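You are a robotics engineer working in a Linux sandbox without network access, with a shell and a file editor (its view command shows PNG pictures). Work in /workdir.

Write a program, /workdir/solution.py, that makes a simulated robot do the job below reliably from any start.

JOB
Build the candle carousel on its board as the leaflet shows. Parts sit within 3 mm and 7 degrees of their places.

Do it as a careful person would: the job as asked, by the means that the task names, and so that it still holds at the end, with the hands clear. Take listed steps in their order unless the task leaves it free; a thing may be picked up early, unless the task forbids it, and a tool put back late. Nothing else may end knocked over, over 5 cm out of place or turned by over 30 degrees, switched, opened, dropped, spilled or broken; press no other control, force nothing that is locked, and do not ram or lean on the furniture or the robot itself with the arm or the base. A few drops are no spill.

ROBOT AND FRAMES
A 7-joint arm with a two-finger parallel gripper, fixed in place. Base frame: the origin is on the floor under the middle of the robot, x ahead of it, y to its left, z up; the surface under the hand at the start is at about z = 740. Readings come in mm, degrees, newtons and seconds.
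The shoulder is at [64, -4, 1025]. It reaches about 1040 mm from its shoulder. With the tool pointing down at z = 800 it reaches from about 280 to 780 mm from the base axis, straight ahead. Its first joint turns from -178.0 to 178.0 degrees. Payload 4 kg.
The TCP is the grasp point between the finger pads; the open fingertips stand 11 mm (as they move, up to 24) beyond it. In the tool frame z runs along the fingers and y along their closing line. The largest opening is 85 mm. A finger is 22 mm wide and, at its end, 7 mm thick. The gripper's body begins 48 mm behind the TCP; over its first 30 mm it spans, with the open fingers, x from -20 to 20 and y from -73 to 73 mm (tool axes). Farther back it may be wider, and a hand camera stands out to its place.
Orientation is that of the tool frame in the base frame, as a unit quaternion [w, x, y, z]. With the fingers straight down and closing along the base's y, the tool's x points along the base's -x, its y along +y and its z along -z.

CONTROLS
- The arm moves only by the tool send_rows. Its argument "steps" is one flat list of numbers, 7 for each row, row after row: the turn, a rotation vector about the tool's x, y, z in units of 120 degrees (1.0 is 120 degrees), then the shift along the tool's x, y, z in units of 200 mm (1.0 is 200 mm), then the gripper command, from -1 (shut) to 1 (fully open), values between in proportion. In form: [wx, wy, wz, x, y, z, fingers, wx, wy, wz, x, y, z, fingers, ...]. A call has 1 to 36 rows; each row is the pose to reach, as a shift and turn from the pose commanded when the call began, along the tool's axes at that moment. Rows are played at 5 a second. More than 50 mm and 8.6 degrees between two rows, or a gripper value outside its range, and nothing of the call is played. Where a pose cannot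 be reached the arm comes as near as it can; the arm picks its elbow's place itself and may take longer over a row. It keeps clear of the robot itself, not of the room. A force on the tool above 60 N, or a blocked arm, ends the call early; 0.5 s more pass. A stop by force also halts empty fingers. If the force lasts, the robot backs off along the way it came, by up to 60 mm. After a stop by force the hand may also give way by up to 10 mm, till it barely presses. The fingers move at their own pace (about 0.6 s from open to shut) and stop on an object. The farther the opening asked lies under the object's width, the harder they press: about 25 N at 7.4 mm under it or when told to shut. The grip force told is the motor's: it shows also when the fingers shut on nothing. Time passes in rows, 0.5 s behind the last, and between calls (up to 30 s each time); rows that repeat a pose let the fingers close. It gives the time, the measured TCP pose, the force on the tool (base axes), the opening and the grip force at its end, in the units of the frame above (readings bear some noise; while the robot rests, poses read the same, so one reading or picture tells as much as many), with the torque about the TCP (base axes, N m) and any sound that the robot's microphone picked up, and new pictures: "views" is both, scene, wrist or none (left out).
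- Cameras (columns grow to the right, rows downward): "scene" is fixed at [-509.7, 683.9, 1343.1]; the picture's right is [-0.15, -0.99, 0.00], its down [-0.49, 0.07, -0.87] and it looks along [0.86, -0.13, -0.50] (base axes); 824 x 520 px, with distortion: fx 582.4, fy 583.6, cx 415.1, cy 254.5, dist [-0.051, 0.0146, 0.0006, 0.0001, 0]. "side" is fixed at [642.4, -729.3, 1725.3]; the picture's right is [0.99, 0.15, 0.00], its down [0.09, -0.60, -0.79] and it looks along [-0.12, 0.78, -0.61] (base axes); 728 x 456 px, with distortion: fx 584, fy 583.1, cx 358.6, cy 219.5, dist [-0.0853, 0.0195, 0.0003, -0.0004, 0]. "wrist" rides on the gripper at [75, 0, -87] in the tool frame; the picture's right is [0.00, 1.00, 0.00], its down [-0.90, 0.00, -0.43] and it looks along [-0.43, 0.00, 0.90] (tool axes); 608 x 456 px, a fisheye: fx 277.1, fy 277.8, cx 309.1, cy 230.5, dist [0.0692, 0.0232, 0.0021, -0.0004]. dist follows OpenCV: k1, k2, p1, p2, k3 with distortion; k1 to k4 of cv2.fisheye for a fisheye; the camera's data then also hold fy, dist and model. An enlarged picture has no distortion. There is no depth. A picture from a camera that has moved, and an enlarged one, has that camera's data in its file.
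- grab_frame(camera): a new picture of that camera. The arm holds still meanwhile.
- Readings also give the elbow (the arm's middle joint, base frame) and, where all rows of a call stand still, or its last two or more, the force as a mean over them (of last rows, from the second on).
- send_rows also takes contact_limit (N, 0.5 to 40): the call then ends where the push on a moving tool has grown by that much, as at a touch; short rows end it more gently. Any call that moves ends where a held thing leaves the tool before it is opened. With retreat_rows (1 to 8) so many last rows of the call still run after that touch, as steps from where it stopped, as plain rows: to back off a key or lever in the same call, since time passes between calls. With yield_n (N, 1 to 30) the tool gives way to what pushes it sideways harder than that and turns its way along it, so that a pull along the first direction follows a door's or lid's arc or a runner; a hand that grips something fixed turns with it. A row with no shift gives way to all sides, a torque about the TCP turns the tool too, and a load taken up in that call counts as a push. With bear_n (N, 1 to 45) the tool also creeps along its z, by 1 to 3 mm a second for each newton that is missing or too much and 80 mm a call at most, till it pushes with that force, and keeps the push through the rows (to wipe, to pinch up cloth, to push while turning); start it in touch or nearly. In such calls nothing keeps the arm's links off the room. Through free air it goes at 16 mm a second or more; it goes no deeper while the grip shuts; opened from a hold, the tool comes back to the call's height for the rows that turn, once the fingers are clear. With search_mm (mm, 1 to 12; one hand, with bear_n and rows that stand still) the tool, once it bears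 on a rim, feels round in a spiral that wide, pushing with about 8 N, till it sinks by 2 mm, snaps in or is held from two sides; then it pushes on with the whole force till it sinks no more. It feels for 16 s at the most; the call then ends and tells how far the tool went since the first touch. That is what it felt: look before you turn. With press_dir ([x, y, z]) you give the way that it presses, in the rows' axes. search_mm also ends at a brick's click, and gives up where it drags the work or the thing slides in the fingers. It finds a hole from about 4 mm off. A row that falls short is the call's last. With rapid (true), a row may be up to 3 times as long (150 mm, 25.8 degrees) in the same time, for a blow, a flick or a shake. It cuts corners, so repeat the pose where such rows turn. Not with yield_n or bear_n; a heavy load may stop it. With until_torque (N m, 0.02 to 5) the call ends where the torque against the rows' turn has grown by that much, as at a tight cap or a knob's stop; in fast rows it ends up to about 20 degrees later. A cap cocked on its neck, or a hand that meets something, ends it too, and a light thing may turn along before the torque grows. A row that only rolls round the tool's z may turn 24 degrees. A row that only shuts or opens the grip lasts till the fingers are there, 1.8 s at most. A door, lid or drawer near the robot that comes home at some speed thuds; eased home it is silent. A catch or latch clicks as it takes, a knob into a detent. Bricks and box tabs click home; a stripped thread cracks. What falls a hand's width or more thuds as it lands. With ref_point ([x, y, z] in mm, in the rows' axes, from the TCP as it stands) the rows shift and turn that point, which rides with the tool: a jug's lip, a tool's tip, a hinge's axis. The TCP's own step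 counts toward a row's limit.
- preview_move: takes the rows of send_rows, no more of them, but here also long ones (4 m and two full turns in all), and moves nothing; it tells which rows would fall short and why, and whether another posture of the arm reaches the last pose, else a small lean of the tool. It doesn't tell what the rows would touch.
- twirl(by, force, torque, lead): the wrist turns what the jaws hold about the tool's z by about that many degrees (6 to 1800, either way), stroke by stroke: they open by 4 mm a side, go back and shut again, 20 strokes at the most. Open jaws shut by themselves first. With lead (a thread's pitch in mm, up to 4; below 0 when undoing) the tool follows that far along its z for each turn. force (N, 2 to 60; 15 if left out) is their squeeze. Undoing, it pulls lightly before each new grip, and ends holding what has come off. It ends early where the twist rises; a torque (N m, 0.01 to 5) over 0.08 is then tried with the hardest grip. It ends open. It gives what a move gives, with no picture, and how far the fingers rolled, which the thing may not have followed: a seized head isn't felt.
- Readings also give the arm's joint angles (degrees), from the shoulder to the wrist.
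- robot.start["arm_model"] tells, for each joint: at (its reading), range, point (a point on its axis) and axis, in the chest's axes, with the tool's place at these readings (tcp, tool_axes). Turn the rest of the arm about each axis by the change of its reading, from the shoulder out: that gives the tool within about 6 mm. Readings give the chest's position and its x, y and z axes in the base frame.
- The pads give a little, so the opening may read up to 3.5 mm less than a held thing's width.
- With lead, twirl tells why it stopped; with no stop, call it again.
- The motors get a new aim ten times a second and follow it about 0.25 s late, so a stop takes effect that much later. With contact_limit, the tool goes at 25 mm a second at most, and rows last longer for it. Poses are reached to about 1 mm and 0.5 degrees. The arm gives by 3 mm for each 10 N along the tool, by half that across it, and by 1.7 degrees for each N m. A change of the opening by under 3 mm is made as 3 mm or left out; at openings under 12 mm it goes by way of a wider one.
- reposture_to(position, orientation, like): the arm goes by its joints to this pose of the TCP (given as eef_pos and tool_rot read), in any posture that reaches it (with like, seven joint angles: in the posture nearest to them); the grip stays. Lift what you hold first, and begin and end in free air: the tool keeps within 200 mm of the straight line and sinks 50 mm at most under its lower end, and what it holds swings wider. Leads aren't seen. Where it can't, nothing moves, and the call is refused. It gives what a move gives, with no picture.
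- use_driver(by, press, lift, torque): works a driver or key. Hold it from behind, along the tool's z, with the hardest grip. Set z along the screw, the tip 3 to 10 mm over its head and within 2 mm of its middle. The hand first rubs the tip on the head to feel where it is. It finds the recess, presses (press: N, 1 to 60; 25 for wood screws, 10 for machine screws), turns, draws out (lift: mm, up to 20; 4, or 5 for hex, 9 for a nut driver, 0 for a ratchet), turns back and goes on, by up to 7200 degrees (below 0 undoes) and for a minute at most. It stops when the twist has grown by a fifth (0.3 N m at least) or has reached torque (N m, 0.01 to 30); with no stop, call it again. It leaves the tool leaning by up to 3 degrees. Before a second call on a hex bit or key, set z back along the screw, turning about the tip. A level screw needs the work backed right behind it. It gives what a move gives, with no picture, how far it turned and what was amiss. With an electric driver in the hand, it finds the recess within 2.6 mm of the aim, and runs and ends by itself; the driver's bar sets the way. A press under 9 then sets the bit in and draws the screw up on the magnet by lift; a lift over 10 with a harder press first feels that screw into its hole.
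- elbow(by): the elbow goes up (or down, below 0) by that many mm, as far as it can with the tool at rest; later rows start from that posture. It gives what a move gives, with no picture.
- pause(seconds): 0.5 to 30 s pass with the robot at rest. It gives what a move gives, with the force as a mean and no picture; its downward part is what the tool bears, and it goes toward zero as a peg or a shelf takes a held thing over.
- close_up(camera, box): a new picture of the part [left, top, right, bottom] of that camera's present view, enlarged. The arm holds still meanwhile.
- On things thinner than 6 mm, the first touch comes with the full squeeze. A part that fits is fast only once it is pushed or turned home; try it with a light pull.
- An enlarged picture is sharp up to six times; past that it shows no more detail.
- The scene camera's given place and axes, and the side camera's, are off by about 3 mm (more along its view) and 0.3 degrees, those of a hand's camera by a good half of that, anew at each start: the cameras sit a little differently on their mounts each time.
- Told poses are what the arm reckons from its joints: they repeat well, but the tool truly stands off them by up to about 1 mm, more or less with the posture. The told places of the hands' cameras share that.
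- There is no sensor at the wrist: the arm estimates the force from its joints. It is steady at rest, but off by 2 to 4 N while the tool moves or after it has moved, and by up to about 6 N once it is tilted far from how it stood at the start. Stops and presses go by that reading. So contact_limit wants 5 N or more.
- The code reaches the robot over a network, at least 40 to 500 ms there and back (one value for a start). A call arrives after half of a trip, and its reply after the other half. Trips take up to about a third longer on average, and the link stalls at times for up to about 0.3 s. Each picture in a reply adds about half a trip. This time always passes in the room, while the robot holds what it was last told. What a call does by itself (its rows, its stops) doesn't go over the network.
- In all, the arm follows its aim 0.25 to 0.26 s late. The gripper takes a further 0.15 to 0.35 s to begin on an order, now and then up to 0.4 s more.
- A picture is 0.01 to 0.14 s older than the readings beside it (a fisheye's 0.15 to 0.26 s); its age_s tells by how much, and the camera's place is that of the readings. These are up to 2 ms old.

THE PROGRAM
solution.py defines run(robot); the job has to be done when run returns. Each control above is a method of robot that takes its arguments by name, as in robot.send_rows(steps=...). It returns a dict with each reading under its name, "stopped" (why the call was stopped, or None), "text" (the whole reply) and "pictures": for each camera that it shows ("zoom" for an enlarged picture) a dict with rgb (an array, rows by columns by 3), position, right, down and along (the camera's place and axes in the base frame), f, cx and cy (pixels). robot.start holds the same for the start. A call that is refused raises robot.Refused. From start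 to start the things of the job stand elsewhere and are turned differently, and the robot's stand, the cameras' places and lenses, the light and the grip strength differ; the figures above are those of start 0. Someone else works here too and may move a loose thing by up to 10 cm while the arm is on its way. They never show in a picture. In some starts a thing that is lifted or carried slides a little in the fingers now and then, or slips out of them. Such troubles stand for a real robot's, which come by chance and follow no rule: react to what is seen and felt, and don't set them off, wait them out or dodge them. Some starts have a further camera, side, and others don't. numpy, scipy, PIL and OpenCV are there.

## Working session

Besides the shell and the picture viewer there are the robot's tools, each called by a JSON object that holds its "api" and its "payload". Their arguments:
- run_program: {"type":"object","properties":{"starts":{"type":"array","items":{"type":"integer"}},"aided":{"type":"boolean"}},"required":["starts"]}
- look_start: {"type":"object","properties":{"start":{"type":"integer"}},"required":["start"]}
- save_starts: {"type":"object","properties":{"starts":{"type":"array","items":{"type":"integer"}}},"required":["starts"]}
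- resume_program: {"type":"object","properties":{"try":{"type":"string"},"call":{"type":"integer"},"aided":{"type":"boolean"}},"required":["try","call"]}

Start 0 reads:
time: 0.0
eef_pos: [324.2, 325.4, 1015.6]
tool_rot: [0.0, -0.001, 1.0, -0.001]
wrist_force: [0.0, 0.0, 0.0]
moment: [0.0, 0.0, 0.0]
opening: 85.2
grasp_force: 0.1
joint angles: [49.2, 17.0, -2.0, 92.1, 0.6, 71.1, 128.7]
elbow: [144.1, 89.1, 1426.9]
chest position: [0.1, -0.1, 1024.9]
chest axes: [[1.0, 0.0004, 0.0], [-0.0004, 1.0, 0.0], [0.0, 0.0, 1.0]]
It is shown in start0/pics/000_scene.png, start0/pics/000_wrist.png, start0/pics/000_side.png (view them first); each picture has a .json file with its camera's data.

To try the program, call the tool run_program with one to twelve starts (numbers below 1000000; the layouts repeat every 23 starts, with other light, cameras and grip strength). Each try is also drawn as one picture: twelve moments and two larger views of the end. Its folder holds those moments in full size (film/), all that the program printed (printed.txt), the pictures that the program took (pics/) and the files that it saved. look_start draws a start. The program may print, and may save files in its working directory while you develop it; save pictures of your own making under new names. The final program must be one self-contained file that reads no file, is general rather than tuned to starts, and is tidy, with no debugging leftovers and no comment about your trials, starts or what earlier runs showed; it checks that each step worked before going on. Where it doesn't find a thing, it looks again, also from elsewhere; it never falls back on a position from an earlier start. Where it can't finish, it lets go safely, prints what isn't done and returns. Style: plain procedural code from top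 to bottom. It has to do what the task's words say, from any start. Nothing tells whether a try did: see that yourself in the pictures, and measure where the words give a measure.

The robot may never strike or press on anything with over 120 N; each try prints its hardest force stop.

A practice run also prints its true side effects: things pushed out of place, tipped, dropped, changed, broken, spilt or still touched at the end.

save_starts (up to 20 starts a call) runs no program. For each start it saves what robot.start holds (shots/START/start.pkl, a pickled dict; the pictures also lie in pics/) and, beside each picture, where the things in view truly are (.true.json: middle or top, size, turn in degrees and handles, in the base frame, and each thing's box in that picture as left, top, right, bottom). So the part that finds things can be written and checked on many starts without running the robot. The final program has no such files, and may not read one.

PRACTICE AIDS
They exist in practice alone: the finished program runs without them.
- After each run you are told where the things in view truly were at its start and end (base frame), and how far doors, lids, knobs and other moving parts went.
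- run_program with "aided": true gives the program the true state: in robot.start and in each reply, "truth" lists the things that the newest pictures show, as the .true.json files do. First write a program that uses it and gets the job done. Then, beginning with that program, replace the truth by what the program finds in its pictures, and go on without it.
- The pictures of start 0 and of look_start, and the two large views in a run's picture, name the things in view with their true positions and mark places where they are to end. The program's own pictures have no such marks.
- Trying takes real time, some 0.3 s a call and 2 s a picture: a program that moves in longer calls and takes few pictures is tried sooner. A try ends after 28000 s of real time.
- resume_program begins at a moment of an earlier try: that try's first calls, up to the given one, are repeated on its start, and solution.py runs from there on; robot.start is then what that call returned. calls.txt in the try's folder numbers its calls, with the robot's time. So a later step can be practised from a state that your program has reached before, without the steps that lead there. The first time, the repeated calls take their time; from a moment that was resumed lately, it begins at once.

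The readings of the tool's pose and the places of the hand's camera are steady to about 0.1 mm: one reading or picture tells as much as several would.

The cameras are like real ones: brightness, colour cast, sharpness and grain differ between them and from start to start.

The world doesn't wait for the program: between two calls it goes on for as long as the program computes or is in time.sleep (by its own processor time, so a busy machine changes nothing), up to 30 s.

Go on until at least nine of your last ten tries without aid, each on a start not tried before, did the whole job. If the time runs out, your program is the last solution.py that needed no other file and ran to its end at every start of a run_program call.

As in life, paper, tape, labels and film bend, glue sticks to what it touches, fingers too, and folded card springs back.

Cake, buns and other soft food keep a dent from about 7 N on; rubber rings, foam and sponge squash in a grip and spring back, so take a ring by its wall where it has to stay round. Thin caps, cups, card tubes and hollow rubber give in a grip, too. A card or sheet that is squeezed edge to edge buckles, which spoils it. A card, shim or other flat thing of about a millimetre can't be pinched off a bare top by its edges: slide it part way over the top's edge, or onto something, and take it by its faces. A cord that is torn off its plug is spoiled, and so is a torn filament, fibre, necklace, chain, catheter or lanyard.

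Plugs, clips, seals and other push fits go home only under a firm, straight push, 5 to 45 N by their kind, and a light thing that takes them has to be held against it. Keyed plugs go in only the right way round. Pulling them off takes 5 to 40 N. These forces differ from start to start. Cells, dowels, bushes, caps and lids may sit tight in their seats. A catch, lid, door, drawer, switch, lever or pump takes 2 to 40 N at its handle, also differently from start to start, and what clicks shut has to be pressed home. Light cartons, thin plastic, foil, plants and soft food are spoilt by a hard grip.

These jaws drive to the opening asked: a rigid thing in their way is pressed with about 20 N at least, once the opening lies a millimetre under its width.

```bash
cd /workdir; ls -laR . | head -50; cat start0/pics/*.json; nproc; free -g; python3 -c "import cv2, scipy, numpy; print(cv2.__version__, scipy.__version__, numpy.__version__)"; python3 --version
```

```text
.:
total 16
drwxr-xr-x  4 agent agent 4096 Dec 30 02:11 .
drwxr-xr-x 22 root  root  4096 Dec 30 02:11 ..
drwxr-xr-x  2 agent agent 4096 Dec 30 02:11 pics
drwxr-xr-x  3 agent agent 4096 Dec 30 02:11 start0

./pics:
total 8
drwxr-xr-x 2 agent agent 4096 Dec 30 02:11 .
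drwxr-xr-x 4 agent agent 4096 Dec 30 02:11 ..

./start0:
total 12
drwxr-xr-x 3 agent agent 4096 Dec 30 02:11 .
drwxr-xr-x 4 agent agent 4096 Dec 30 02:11 ..
drwxr-xr-x 2 agent agent 4096 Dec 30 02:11 pics

./start0/pics:
total 1556
drwxr-xr-x 2 agent agent   4096 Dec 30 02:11 .
drwxr-xr-x 3 agent agent   4096 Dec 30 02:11 ..
-rw-r--r-- 1 agent agent    275 Jan  1  1970 000_scene.json
-rw-r--r-- 1 agent agent 623979 Jan  1  1970 000_scene.png
-rw-r--r-- 1 agent agent    274 Jan  1  1970 000_side.json
-rw-r--r-- 1 agent agent 532774 Jan  1  1970 000_side.png
-rw-r--r-- 1 agent agent    269 Jan  1  1970 000_wrist.json
-rw-r--r-- 1 agent agent 405947 Jan  1  1970 000_wrist.png
{"position": [-509.7, 683.9, 1343.1], "right": [-0.1458, -0.9893, 0.0], "down": [-0.4933, 0.0727, -0.8668], "along": [0.8576, -0.1264, -0.4986], "f": 582.4, "cx": 415.1, "cy": 254.5, "fy": 583.6, "dist": [-0.051, 0.0146, 0.0006, 0.0001, 0], "model": "radial", "age_s": 0.024}{"position": [642.4, -729.3, 1725.3], "right": [0.9888, 0.149, 0.0], "down": [0.0909, -0.6028, -0.7927], "along": [-0.1181, 0.7838, -0.6096], "f": 584.0, "cx": 358.6, "cy": 219.5, "fy": 583.1, "dist": [-0.0853, 0.0195, 0.0003, -0.0004, 0], "model": "radial", "age_s": 0.026}{"position": [248.4, 325.4, 1103.0], "right": [-0.0006, 1.0, -0.0022], "down": [0.903, 0.0016, 0.4297], "along": [0.4297, -0.0017, -0.903], "f": 277.1, "cx": 309.1, "cy": 230.5, "fy": 277.8, "dist": [0.0692, 0.0232, 0.0021, -0.0004], "model": "fisheye", "age_s": 0.203}2
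               total        used        free      shared  buff/cache   available
Mem:               3           0           3           0           0           3
Swap:              0           0           0
4.12.0 1.16.1 2.3.5
Python 3.13.15
```

View /workdir/start0/pics/000_scene.png

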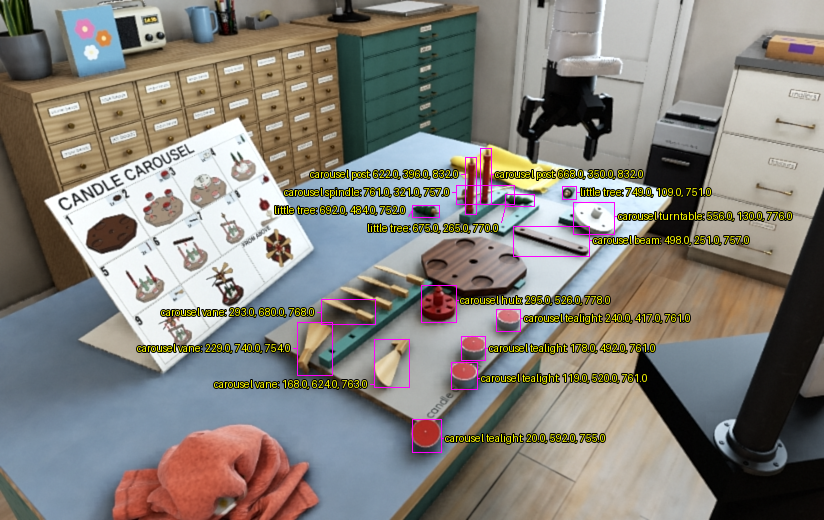

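View /workdir/start0/pics/000_wrist.png

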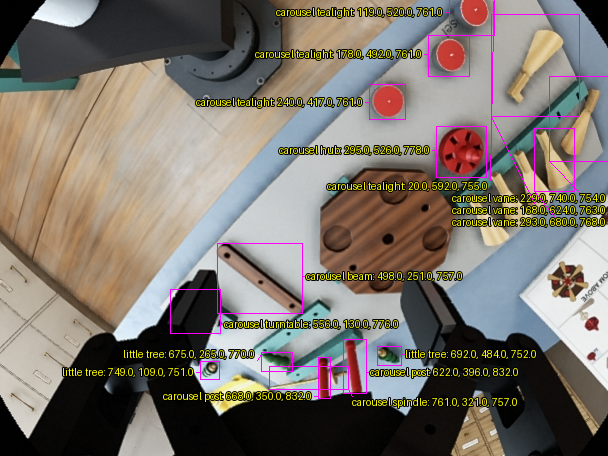

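View /workdir/start0/pics/000_side.png

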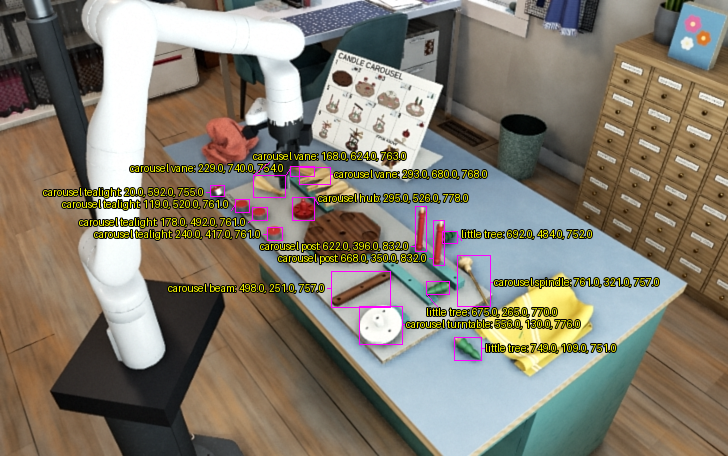

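{"api": "save_starts", "payload": {"starts": [0,1,2,3,4,5,6,7,8,9,10,11,12,13,14,15,16,17,18,19]}}

```text
shots/0: start.pkl, pics/000_scene.true.json, pics/000_wrist.true.json, pics/000_side.true.json
shots/1: start.pkl, pics/000_scene.true.json, pics/000_wrist.true.json, pics/000_side.true.json
shots/2: start.pkl, pics/000_scene.true.json, pics/000_wrist.true.json, pics/000_side.true.json
shots/3: start.pkl, pics/000_scene.true.json, pics/000_wrist.true.json, pics/000_side.true.json
shots/4: start.pkl, pics/000_scene.true.json, pics/000_wrist.true.json, pics/000_side.true.json
shots/5: start.pkl, pics/000_scene.true.json, pics/000_wrist.true.json, pics/000_side.true.json
shots/6: start.pkl, pics/000_scene.true.json, pics/000_wrist.true.json, pics/000_side.true.json
shots/7: start.pkl, pics/000_scene.true.json, pics/000_wrist.true.json, pics/000_side.true.json
shots/8: start.pkl, pics/000_scene.true.json, pics/000_wrist.true.json, pics/000_side.true.json
shots/9: start.pkl, pics/000_scene.true.json, pics/000_wrist.true.json, pics/000_side.true.json
shots/10: start.pkl, pics/000_scene.true.json, pics/000_wrist.true.json, pics/000_side.true.json
shots/11: start.pkl, pics/000_scene.true.json, pics/000_wrist.true.json, pics/000_side.true.json
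shots/12: start.pkl, pics/000_scene.true.json, pics/000_wrist.true.json, pics/000_side.true.json
shots/13: start.pkl, pics/000_scene.true.json, pics/000_wrist.true.json, pics/000_side.true.json
shots/14: start.pkl, pics/000_scene.true.json, pics/000_wrist.true.json, pics/000_side.true.json
shots/15: start.pkl, pics/000_scene.true.json, pics/000_wrist.true.json, pics/000_side.true.json
shots/16: start.pkl, pics/000_scene.true.json, pics/000_wrist.true.json, pics/000_side.true.json
shots/17: start.pkl, pics/000_scene.true.json, pics/000_wrist.true.json, pics/000_side.true.json
shots/18: start.pkl, pics/000_scene.true.json, pics/000_wrist.true.json, pics/000_side.true.json
shots/19: start.pkl, pics/000_scene.true.json, pics/000_wrist.true.json, pics/000_side.true.json
```

```bash
cd /workdir; cat > solution.py <<'E'
def run(robot):
    print({k:v for k,v in robot.start.items() if k not in('pictures',)})
    r=robot.close_up(camera='scene',box=[30,110,330,380])
    print(r['text'])
    for b in ([40,160,180,290],[140,115,290,240],[80,240,220,380],[180,190,320,320]):
        r=robot.close_up(camera='scene',box=b)
    r=robot.close_up(camera='scene',box=[420,130,640,290])
    r=robot.close_up(camera='scene',box=[280,230,540,460])
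    r=robot.close_up(camera='side',box=[300,45,450,185])
E
```

```text
(no output)
```

{"api": "run_program", "payload": {"starts": [0], "aided": true}}

```text
start 0: the program ran to its end; ended at 3 s after 8 calls; force stops 0; side effects: none; picture: runs/002_start0/film.png
truly, at the start (base frame, mm): carousel tealight middle [20.0, 592.0, 755.0], turned 35.0 degrees; carousel tealight middle [119.0, 520.0, 761.0], turned -148.0 degrees; carousel tealight middle [178.0, 492.0, 761.0], turned 131.0 degrees; carousel tealight middle [240.0, 417.0, 761.0], turned -67.0 degrees; carousel post middle [622.0, 396.0, 832.0], turned -45.0 degrees; carousel post middle [668.0, 350.0, 832.0], turned -45.0 degrees; carousel turntable middle [556.0, 130.0, 776.0], turned -70.0 degrees; little tree middle [749.0, 109.0, 751.0], turned 78.0 degrees; little tree middle [692.0, 484.0, 752.0], turned 138.0 degrees; little tree middle [675.0, 265.0, 770.0], turned -5.0 degrees; carousel beam middle [498.0, 251.0, 757.0], turned 45.0 degrees; carousel spindle middle [761.0, 321.0, 757.0], turned -158.0 degrees; carousel hub middle [295.0, 526.0, 778.0], turned 110.0 degrees; carousel vane middle [229.0, 740.0, 754.0], turned -18.0 degrees; carousel vane middle [168.0, 624.0, 763.0], turned 152.0 degrees; carousel vane middle [293.0, 680.0, 768.0], turned 45.0 degrees
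truly, at the end (base frame, mm): carousel tealight middle [20.0, 592.0, 755.0], turned 35.0 degrees; carousel tealight middle [119.0, 520.0, 761.0], turned -148.0 degrees; carousel tealight middle [178.0, 492.0, 761.0], turned 131.0 degrees; carousel tealight middle [240.0, 417.0, 761.0], turned -67.0 degrees; carousel post middle [622.0, 396.0, 832.0], turned -45.0 degrees; carousel post middle [668.0, 350.0, 832.0], turned -45.0 degrees; carousel turntable middle [556.0, 130.0, 776.0], turned -70.0 degrees; little tree middle [749.0, 109.0, 751.0], turned 78.0 degrees; little tree middle [692.0, 484.0, 752.0], turned 138.0 degrees; little tree middle [675.0, 265.0, 770.0], turned -5.0 degrees; carousel beam middle [498.0, 251.0, 757.0], turned 45.0 degrees; carousel spindle middle [761.0, 321.0, 757.0], turned -158.0 degrees; carousel hub middle [295.0, 526.0, 778.0], turned 110.0 degrees; carousel vane middle [229.0, 740.0, 754.0], turned -18.0 degrees; carousel vane middle [168.0, 624.0, 763.0], turned 152.0 degrees; carousel vane middle [293.0, 680.0, 768.0], turned 45.0 degrees
me': 'carousel post', 'centre': [622.0, 396.0, 832.0], 'size': [18.0, 18.0, 142.0], 'yaw': -45.0, 'tilt': 0, 'foot_top_z': [761.0, 903.0]}, {'name': 'carousel post', 'centre': [668.0, 350.0, 832.0], 'size': [18.0, 18.0, 142.0], 'yaw': -45.0, 'tilt': 0, 'foot_top_z': [761.0, 903.0]}, {'name': 'carousel turntable', 'centre': [556.0, 130.0, 776.0], 'size': [91.0, 91.0, 47.0], 'yaw': -70.0, 'tilt': 20, 'foot_top_z': [736.0, 817.0]}, {'name': 'little tree', 'centre': [749.0, 109.0, 751.0], 'size': [27.0, 27.0, 74.0], 'yaw': 78.0, 'tilt': 97, 'foot_top_z': [730.0, 772.0]}, {'name': 'little tree', 'centre': [692.0, 484.0, 752.0], 'size': [27.0, 27.0, 74.0], 'yaw': 138.0, 'tilt': 96, 'foot_top_z':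 [733.0, 771.0]}, {'name': 'little tree', 'centre': [675.0, 265.0, 770.0], 'size': [27.0, 27.0, 74.0], 'yaw': -5.0, 'tilt': 78, 'foot_top_z': [746.0, 793.0]}, {'name': 'carousel beam', 'centre': [498.0, 251.0, 757.0], 'size': [164.0, 24.0, 11.0], 'yaw': 45.0, 'tilt': 0, 'foot_top_z': [752.0, 763.0]}, {'name': 'carousel spindle', 'centre': [761.0, 321.0, 757.0], 'size': [38.0, 38.0, 174.0], 'yaw': -158.0, 'tilt': 88, 'foot_top_z': [732.0, 782.0]}, {'name': 'carousel hub', 'centre': [295.0, 526.0, 778.0], 'size': [59.0, 59.0, 52.0], 'yaw': 110.0, 'tilt': 0, 'foot_top_z': [752.0, 804.0]}, {'name': 'carousel vane', 'centre': [229.0, 740.0, 754.0], 'size': [107.0, 36.0, 30.0], 'yaw': -18.0, 'tilt': 15, 'foot_top_z': [733.0, 775.0]}, {'name': 'carousel vane', 'centre': [168.0, 624.0, 763.0], 'size': [107.0, 36.0, 30.0], 'yaw': 152.0, 'tilt': 79, 'foot_top_z': [737.0, 789.0]}, {'name': 'carousel vane', 'centre': [293.0, 680.0, 768.0], 'size': [107.0, 36.0, 30.0], 'yaw': 45.0, 'tilt': 2, 'foot_top_z': [751.0, 785.0]}], 'arm_model': {'at': [49.19, 16.96, -2.03, 92.05, 0.64, 71.05, 128.7], 'range': [[-175.0, 175.0], [-126.0, 126.0], [-175.0, 175.0], [2.0, 145.0], [-175.0, 175.0], [-117.0, 117.0], [-175.0, 175.0]], 'point': [[60.0, 0.0, -128.4], [64.1, -3.5, 0.0], [109.0, 38.8, 201.2], [144.1, 89.2, 402.5], [262.3, 247.1, 334.7], [324.7, 325.4, 300.3], [324.5, 325.4, 132.8]], 'axis': [[0.0, 0.0, 1.0], [-0.7569, 0.6535, 0.0], [-0.1906, -0.2208, -0.9565], [-0.7786, 0.6274, 0.0103], [-0.5906, -0.7383, 0.3256], [-0.7809, 0.6246, -0.0002], [0.0004, 0.0009, 1.0]], 'slides': [False, False, False, False, False, False, False], 'tcp': [324.5, 325.3, -9.2], 'tool_axes': [[-1.0, -0.0007, 0.0004], [-0.0007, 1.0, -0.0009], [-0.0004, -0.0009, -1.0]]}}
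1.88 times; it has an f, cx and cy of its own
```

```bash
cd /workdir; ls -R runs/002_start0; cat runs/002_start0/calls.txt; head -c 2500 runs/002_start0/printed.txt; echo; cat shots/0/pics/000_scene.true.json; ls shots/0/pics
```

```text
runs/002_start0:
calls.txt
film
film.png
pics
printed.txt
solution.py

runs/002_start0/film:
00_0s.png
01_0s.png
02_0s.png
03_0s.png
04_0s.png
05_0s.png
06_3s.png
07_3s.png
08_3s.png
09_3s.png
10_3s.png
11_3s.png

runs/002_start0/pics:
000_scene.json
000_scene.png
000_side.json
000_side.png
000_wrist.json
000_wrist.png
001_zoom.json
001_zoom.png
002_zoom.json
002_zoom.png
003_zoom.json
003_zoom.png
004_zoom.json
004_zoom.png
005_zoom.json
005_zoom.png
006_zoom.json
006_zoom.png
007_zoom.json
007_zoom.png
008_zoom.json
008_zoom.png
1 0.2 s close_up
2 0.5 s close_up
3 0.9 s close_up
4 1.3 s close_up
5 1.6 s close_up
6 1.9 s close_up
7 2.3 s close_up
8 2.7 s close_up
{'stopped': None, 'text': 'time: 0.0\neef_pos: [324.2, 325.4, 1015.6]\ntool_rot: [0.0, -0.001, 1.0, -0.001]\nwrist_force: [0.0, 0.0, 0.0]\nmoment: [0.0, 0.0, 0.0]\nopening: 85.2\ngrasp_force: 0.1\njoint angles: [49.2, 17.0, -2.0, 92.1, 0.6, 71.1, 128.7]\nelbow: [144.1, 89.1, 1426.9]\nchest position: [0.1, -0.1, 1024.9]\nchest axes: [[1.0, 0.0004, 0.0], [-0.0004, 1.0, 0.0], [0.0, 0.0, 1.0]]', 'time': 0.0, 'eef_pos': [324.2, 325.4, 1015.6], 'tool_rot': [0.0, -0.001, 1.0, -0.001], 'wrist_force': [0.0, 0.0, 0.0], 'moment': [0.0, 0.0, 0.0], 'opening': 85.2, 'grasp_force': 0.1, 'joint angles': [49.2, 17.0, -2.0, 92.1, 0.6, 71.1, 128.7], 'elbow': [144.1, 89.1, 1426.9], 'chest position': [0.1, -0.1, 1024.9], 'chest axes': [[1.0, 0.0004, 0.0], [-0.0004, 1.0, 0.0], [0.0, 0.0, 1.0]], 'truth': [{'name': 'carousel tealight', 'centre': [20.0, 592.0, 755.0], 'size': [38.0, 38.0, 18.0], 'yaw':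 35.0, 'tilt': 22, 'foot_top_z': [737.0, 773.0]}, {'name': 'carousel tealight', 'centre': [119.0, 520.0, 761.0], 'size': [38.0, 38.0, 18.0], 'yaw': -148.0, 'tilt': 0, 'foot_top_z': [752.0, 769.0]}, {'name': 'carousel tealight', 'centre': [178.0, 492.0, 761.0], 'size': [38.0, 38.0, 18.0], 'yaw': 131.0, 'tilt': 0, 'foot_top_z': [752.0, 769.0]}, {'name': 'carousel tealight', 'centre': [240.0, 417.0, 761.0], 'size': [38.0, 38.0, 18.0], 'yaw': -67.0, 'tilt': 0, 'foot_top_z': [752.0, 769.0]}, {'name': 'carousel post', 'centre': [622.0, 396.0, 832.0], 'size': [18.0, 18.0, 142.0], 'yaw': -45.0, 'tilt': 0, 'foot_top_z': [761.0, 903.0]}, {'name': 'carousel post', 'centre': [668.0, 350.0, 832.0], 'size': [18.0, 18.0, 142.0], 'yaw': -45.0, 'tilt': 0, 'foot_top_z': [761.0, 903.0]}, {'name': 'carousel turntable', 'centre': [556.0, 130.0, 776.0], 'size': [91.0, 91.0, 47.0], 'yaw': -70.0, 'tilt': 20, 'foot_top_z': [736.0, 817.0]}, {'name': 'little tree', 'centre': [749.0, 109.0, 751.0], 'size': [27.0, 27.0, 74.0], 'yaw': 78.0, 'tilt': 97, 'foot_top_z': [730.0, 772.0]}, {'name': 'little tree', 'centre': [692.0, 484.0, 752.0], 'size': [27.0, 27.0, 74.0], 'yaw': 138.0, 'tilt': 96, 'foot_top_z': [733.0, 771.0]}, {'name': 'little tree', 'centre': [675.0, 265.0, 770.0], 'size': [27.0, 27.0, 74.0], 'yaw': -5.0, 'tilt': 78, 'foot_top_z': [746.0, 793.0]}, {'name': 'carousel beam', 'centre': [498.0, 251.0, 757.0], 'size': [164.0, 24.0, 11.0], 'yaw': 45.0, 'tilt': 0, 'foot_top_z': [752.0, 763.0]}, {'name': 'carousel spindle', 'centre': [761.0, 321.0, 757.0], 'size': [38.0, 38.0, 174.0], 'yaw': -158.0, 'tilt': 
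{"time_s": 0.0, "things": [{"name": "carousel tealight", "centre": [20.0, 592.0, 755.0], "size": [38.0, 38.0, 18.0], "yaw": 35.0, "tilt": 22, "foot_top_z": [737.0, 773.0], "box": [412, 419, 441, 452]}, {"name": "carousel tealight", "centre": [119.0, 520.0, 761.0], "size": [38.0, 38.0, 18.0], "yaw": -148.0, "tilt": 0, "foot_top_z": [752.0, 769.0], "box": [451, 362, 477, 389]}, {"name": "carousel tealight", "centre": [178.0, 492.0, 761.0], "size": [38.0, 38.0, 18.0], "yaw": 131.0, "tilt": 0, "foot_top_z": [752.0, 769.0], "box": [461, 336, 485, 360]}, {"name": "carousel tealight", "centre": [240.0, 417.0, 761.0], "size": [38.0, 38.0, 18.0], "yaw": -67.0, "tilt": 0, "foot_top_z": [752.0, 769.0], "box": [496, 309, 520, 331]}, {"name": "carousel post", "centre": [622.0, 396.0, 832.0], "size": [18.0, 18.0, 142.0], "yaw": -45.0, "tilt": 0, "foot_top_z": [761.0, 903.0], "box": [465, 157, 476, 214]}, {"name": "carousel post", "centre": [668.0, 350.0, 832.0], "size": [18.0, 18.0, 142.0], "yaw": -45.0, "tilt": 0, "foot_top_z": [761.0, 903.0], "box": [480, 148, 491, 204]}, {"name": "carousel turntable", "centre": [556.0, 130.0, 776.0], "size": [91.0, 91.0, 47.0], "yaw": -70.0, "tilt": 20, "foot_top_z": [736.0, 817.0], "box": [573, 202, 614, 234]}, {"name": "little tree", "centre": [749.0, 109.0, 751.0], "size": [27.0, 27.0, 74.0], "yaw": 78.0, "tilt": 97, "foot_top_z": [730.0, 772.0], "box": [562, 186, 576, 199]}, {"name": "little tree", "centre": [692.0, 484.0, 752.0], "size": [27.0, 27.0, 74.0], "yaw": 138.0, "tilt": 96, "foot_top_z": [733.0, 771.0], "box": [412, 205, 439, 217]}, {"name": "little tree", "centre": [675.0, 265.0, 770.0], "size": [27.0, 27.0, 74.0], "yaw": -5.0, "tilt": 78, "foot_top_z": [746.0, 793.0], "box": [505, 194, 534, 206]}, {"name": "carousel beam", "centre":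 [498.0, 251.0, 757.0], "size": [164.0, 24.0, 11.0], "yaw": 45.0, "tilt": 0, "foot_top_z": [752.0, 763.0], "box": [513, 226, 589, 256]}, {"name": "carousel spindle", "centre": [761.0, 321.0, 757.0], "size": [38.0, 38.0, 174.0], "yaw": -158.0, "tilt": 88, "foot_top_z": [732.0, 782.0], "box": [456, 185, 514, 204]}, {"name": "carousel hub", "centre": [295.0, 526.0, 778.0], "size": [59.0, 59.0, 52.0], "yaw": 110.0, "tilt": 0, "foot_top_z": [752.0, 804.0], "box": [421, 285, 456, 322]}, {"name": "carousel vane", "centre": [229.0, 740.0, 754.0], "size": [107.0, 36.0, 30.0], "yaw": -18.0, "tilt": 15, "foot_top_z": [733.0, 775.0], "box": [297, 322, 332, 375]}, {"name": "carousel vane", "centre": [168.0, 624.0, 763.0], "size": [107.0, 36.0, 30.0], "yaw": 152.0, "tilt": 79, "foot_top_z": [737.0, 789.0], "box": [374, 339, 409, 387]}, {"name": "carousel vane", "centre": [293.0, 680.0, 768.0], "size": [107.0, 36.0, 30.0], "yaw": 45.0, "tilt": 2, "foot_top_z": [751.0, 785.0], "box": [321, 299, 375, 324]}]}000_scene.json
000_scene.png
000_scene.true.json
000_side.json
000_side.png
000_side.true.json
000_wrist.json
000_wrist.png
000_wrist.true.json
```

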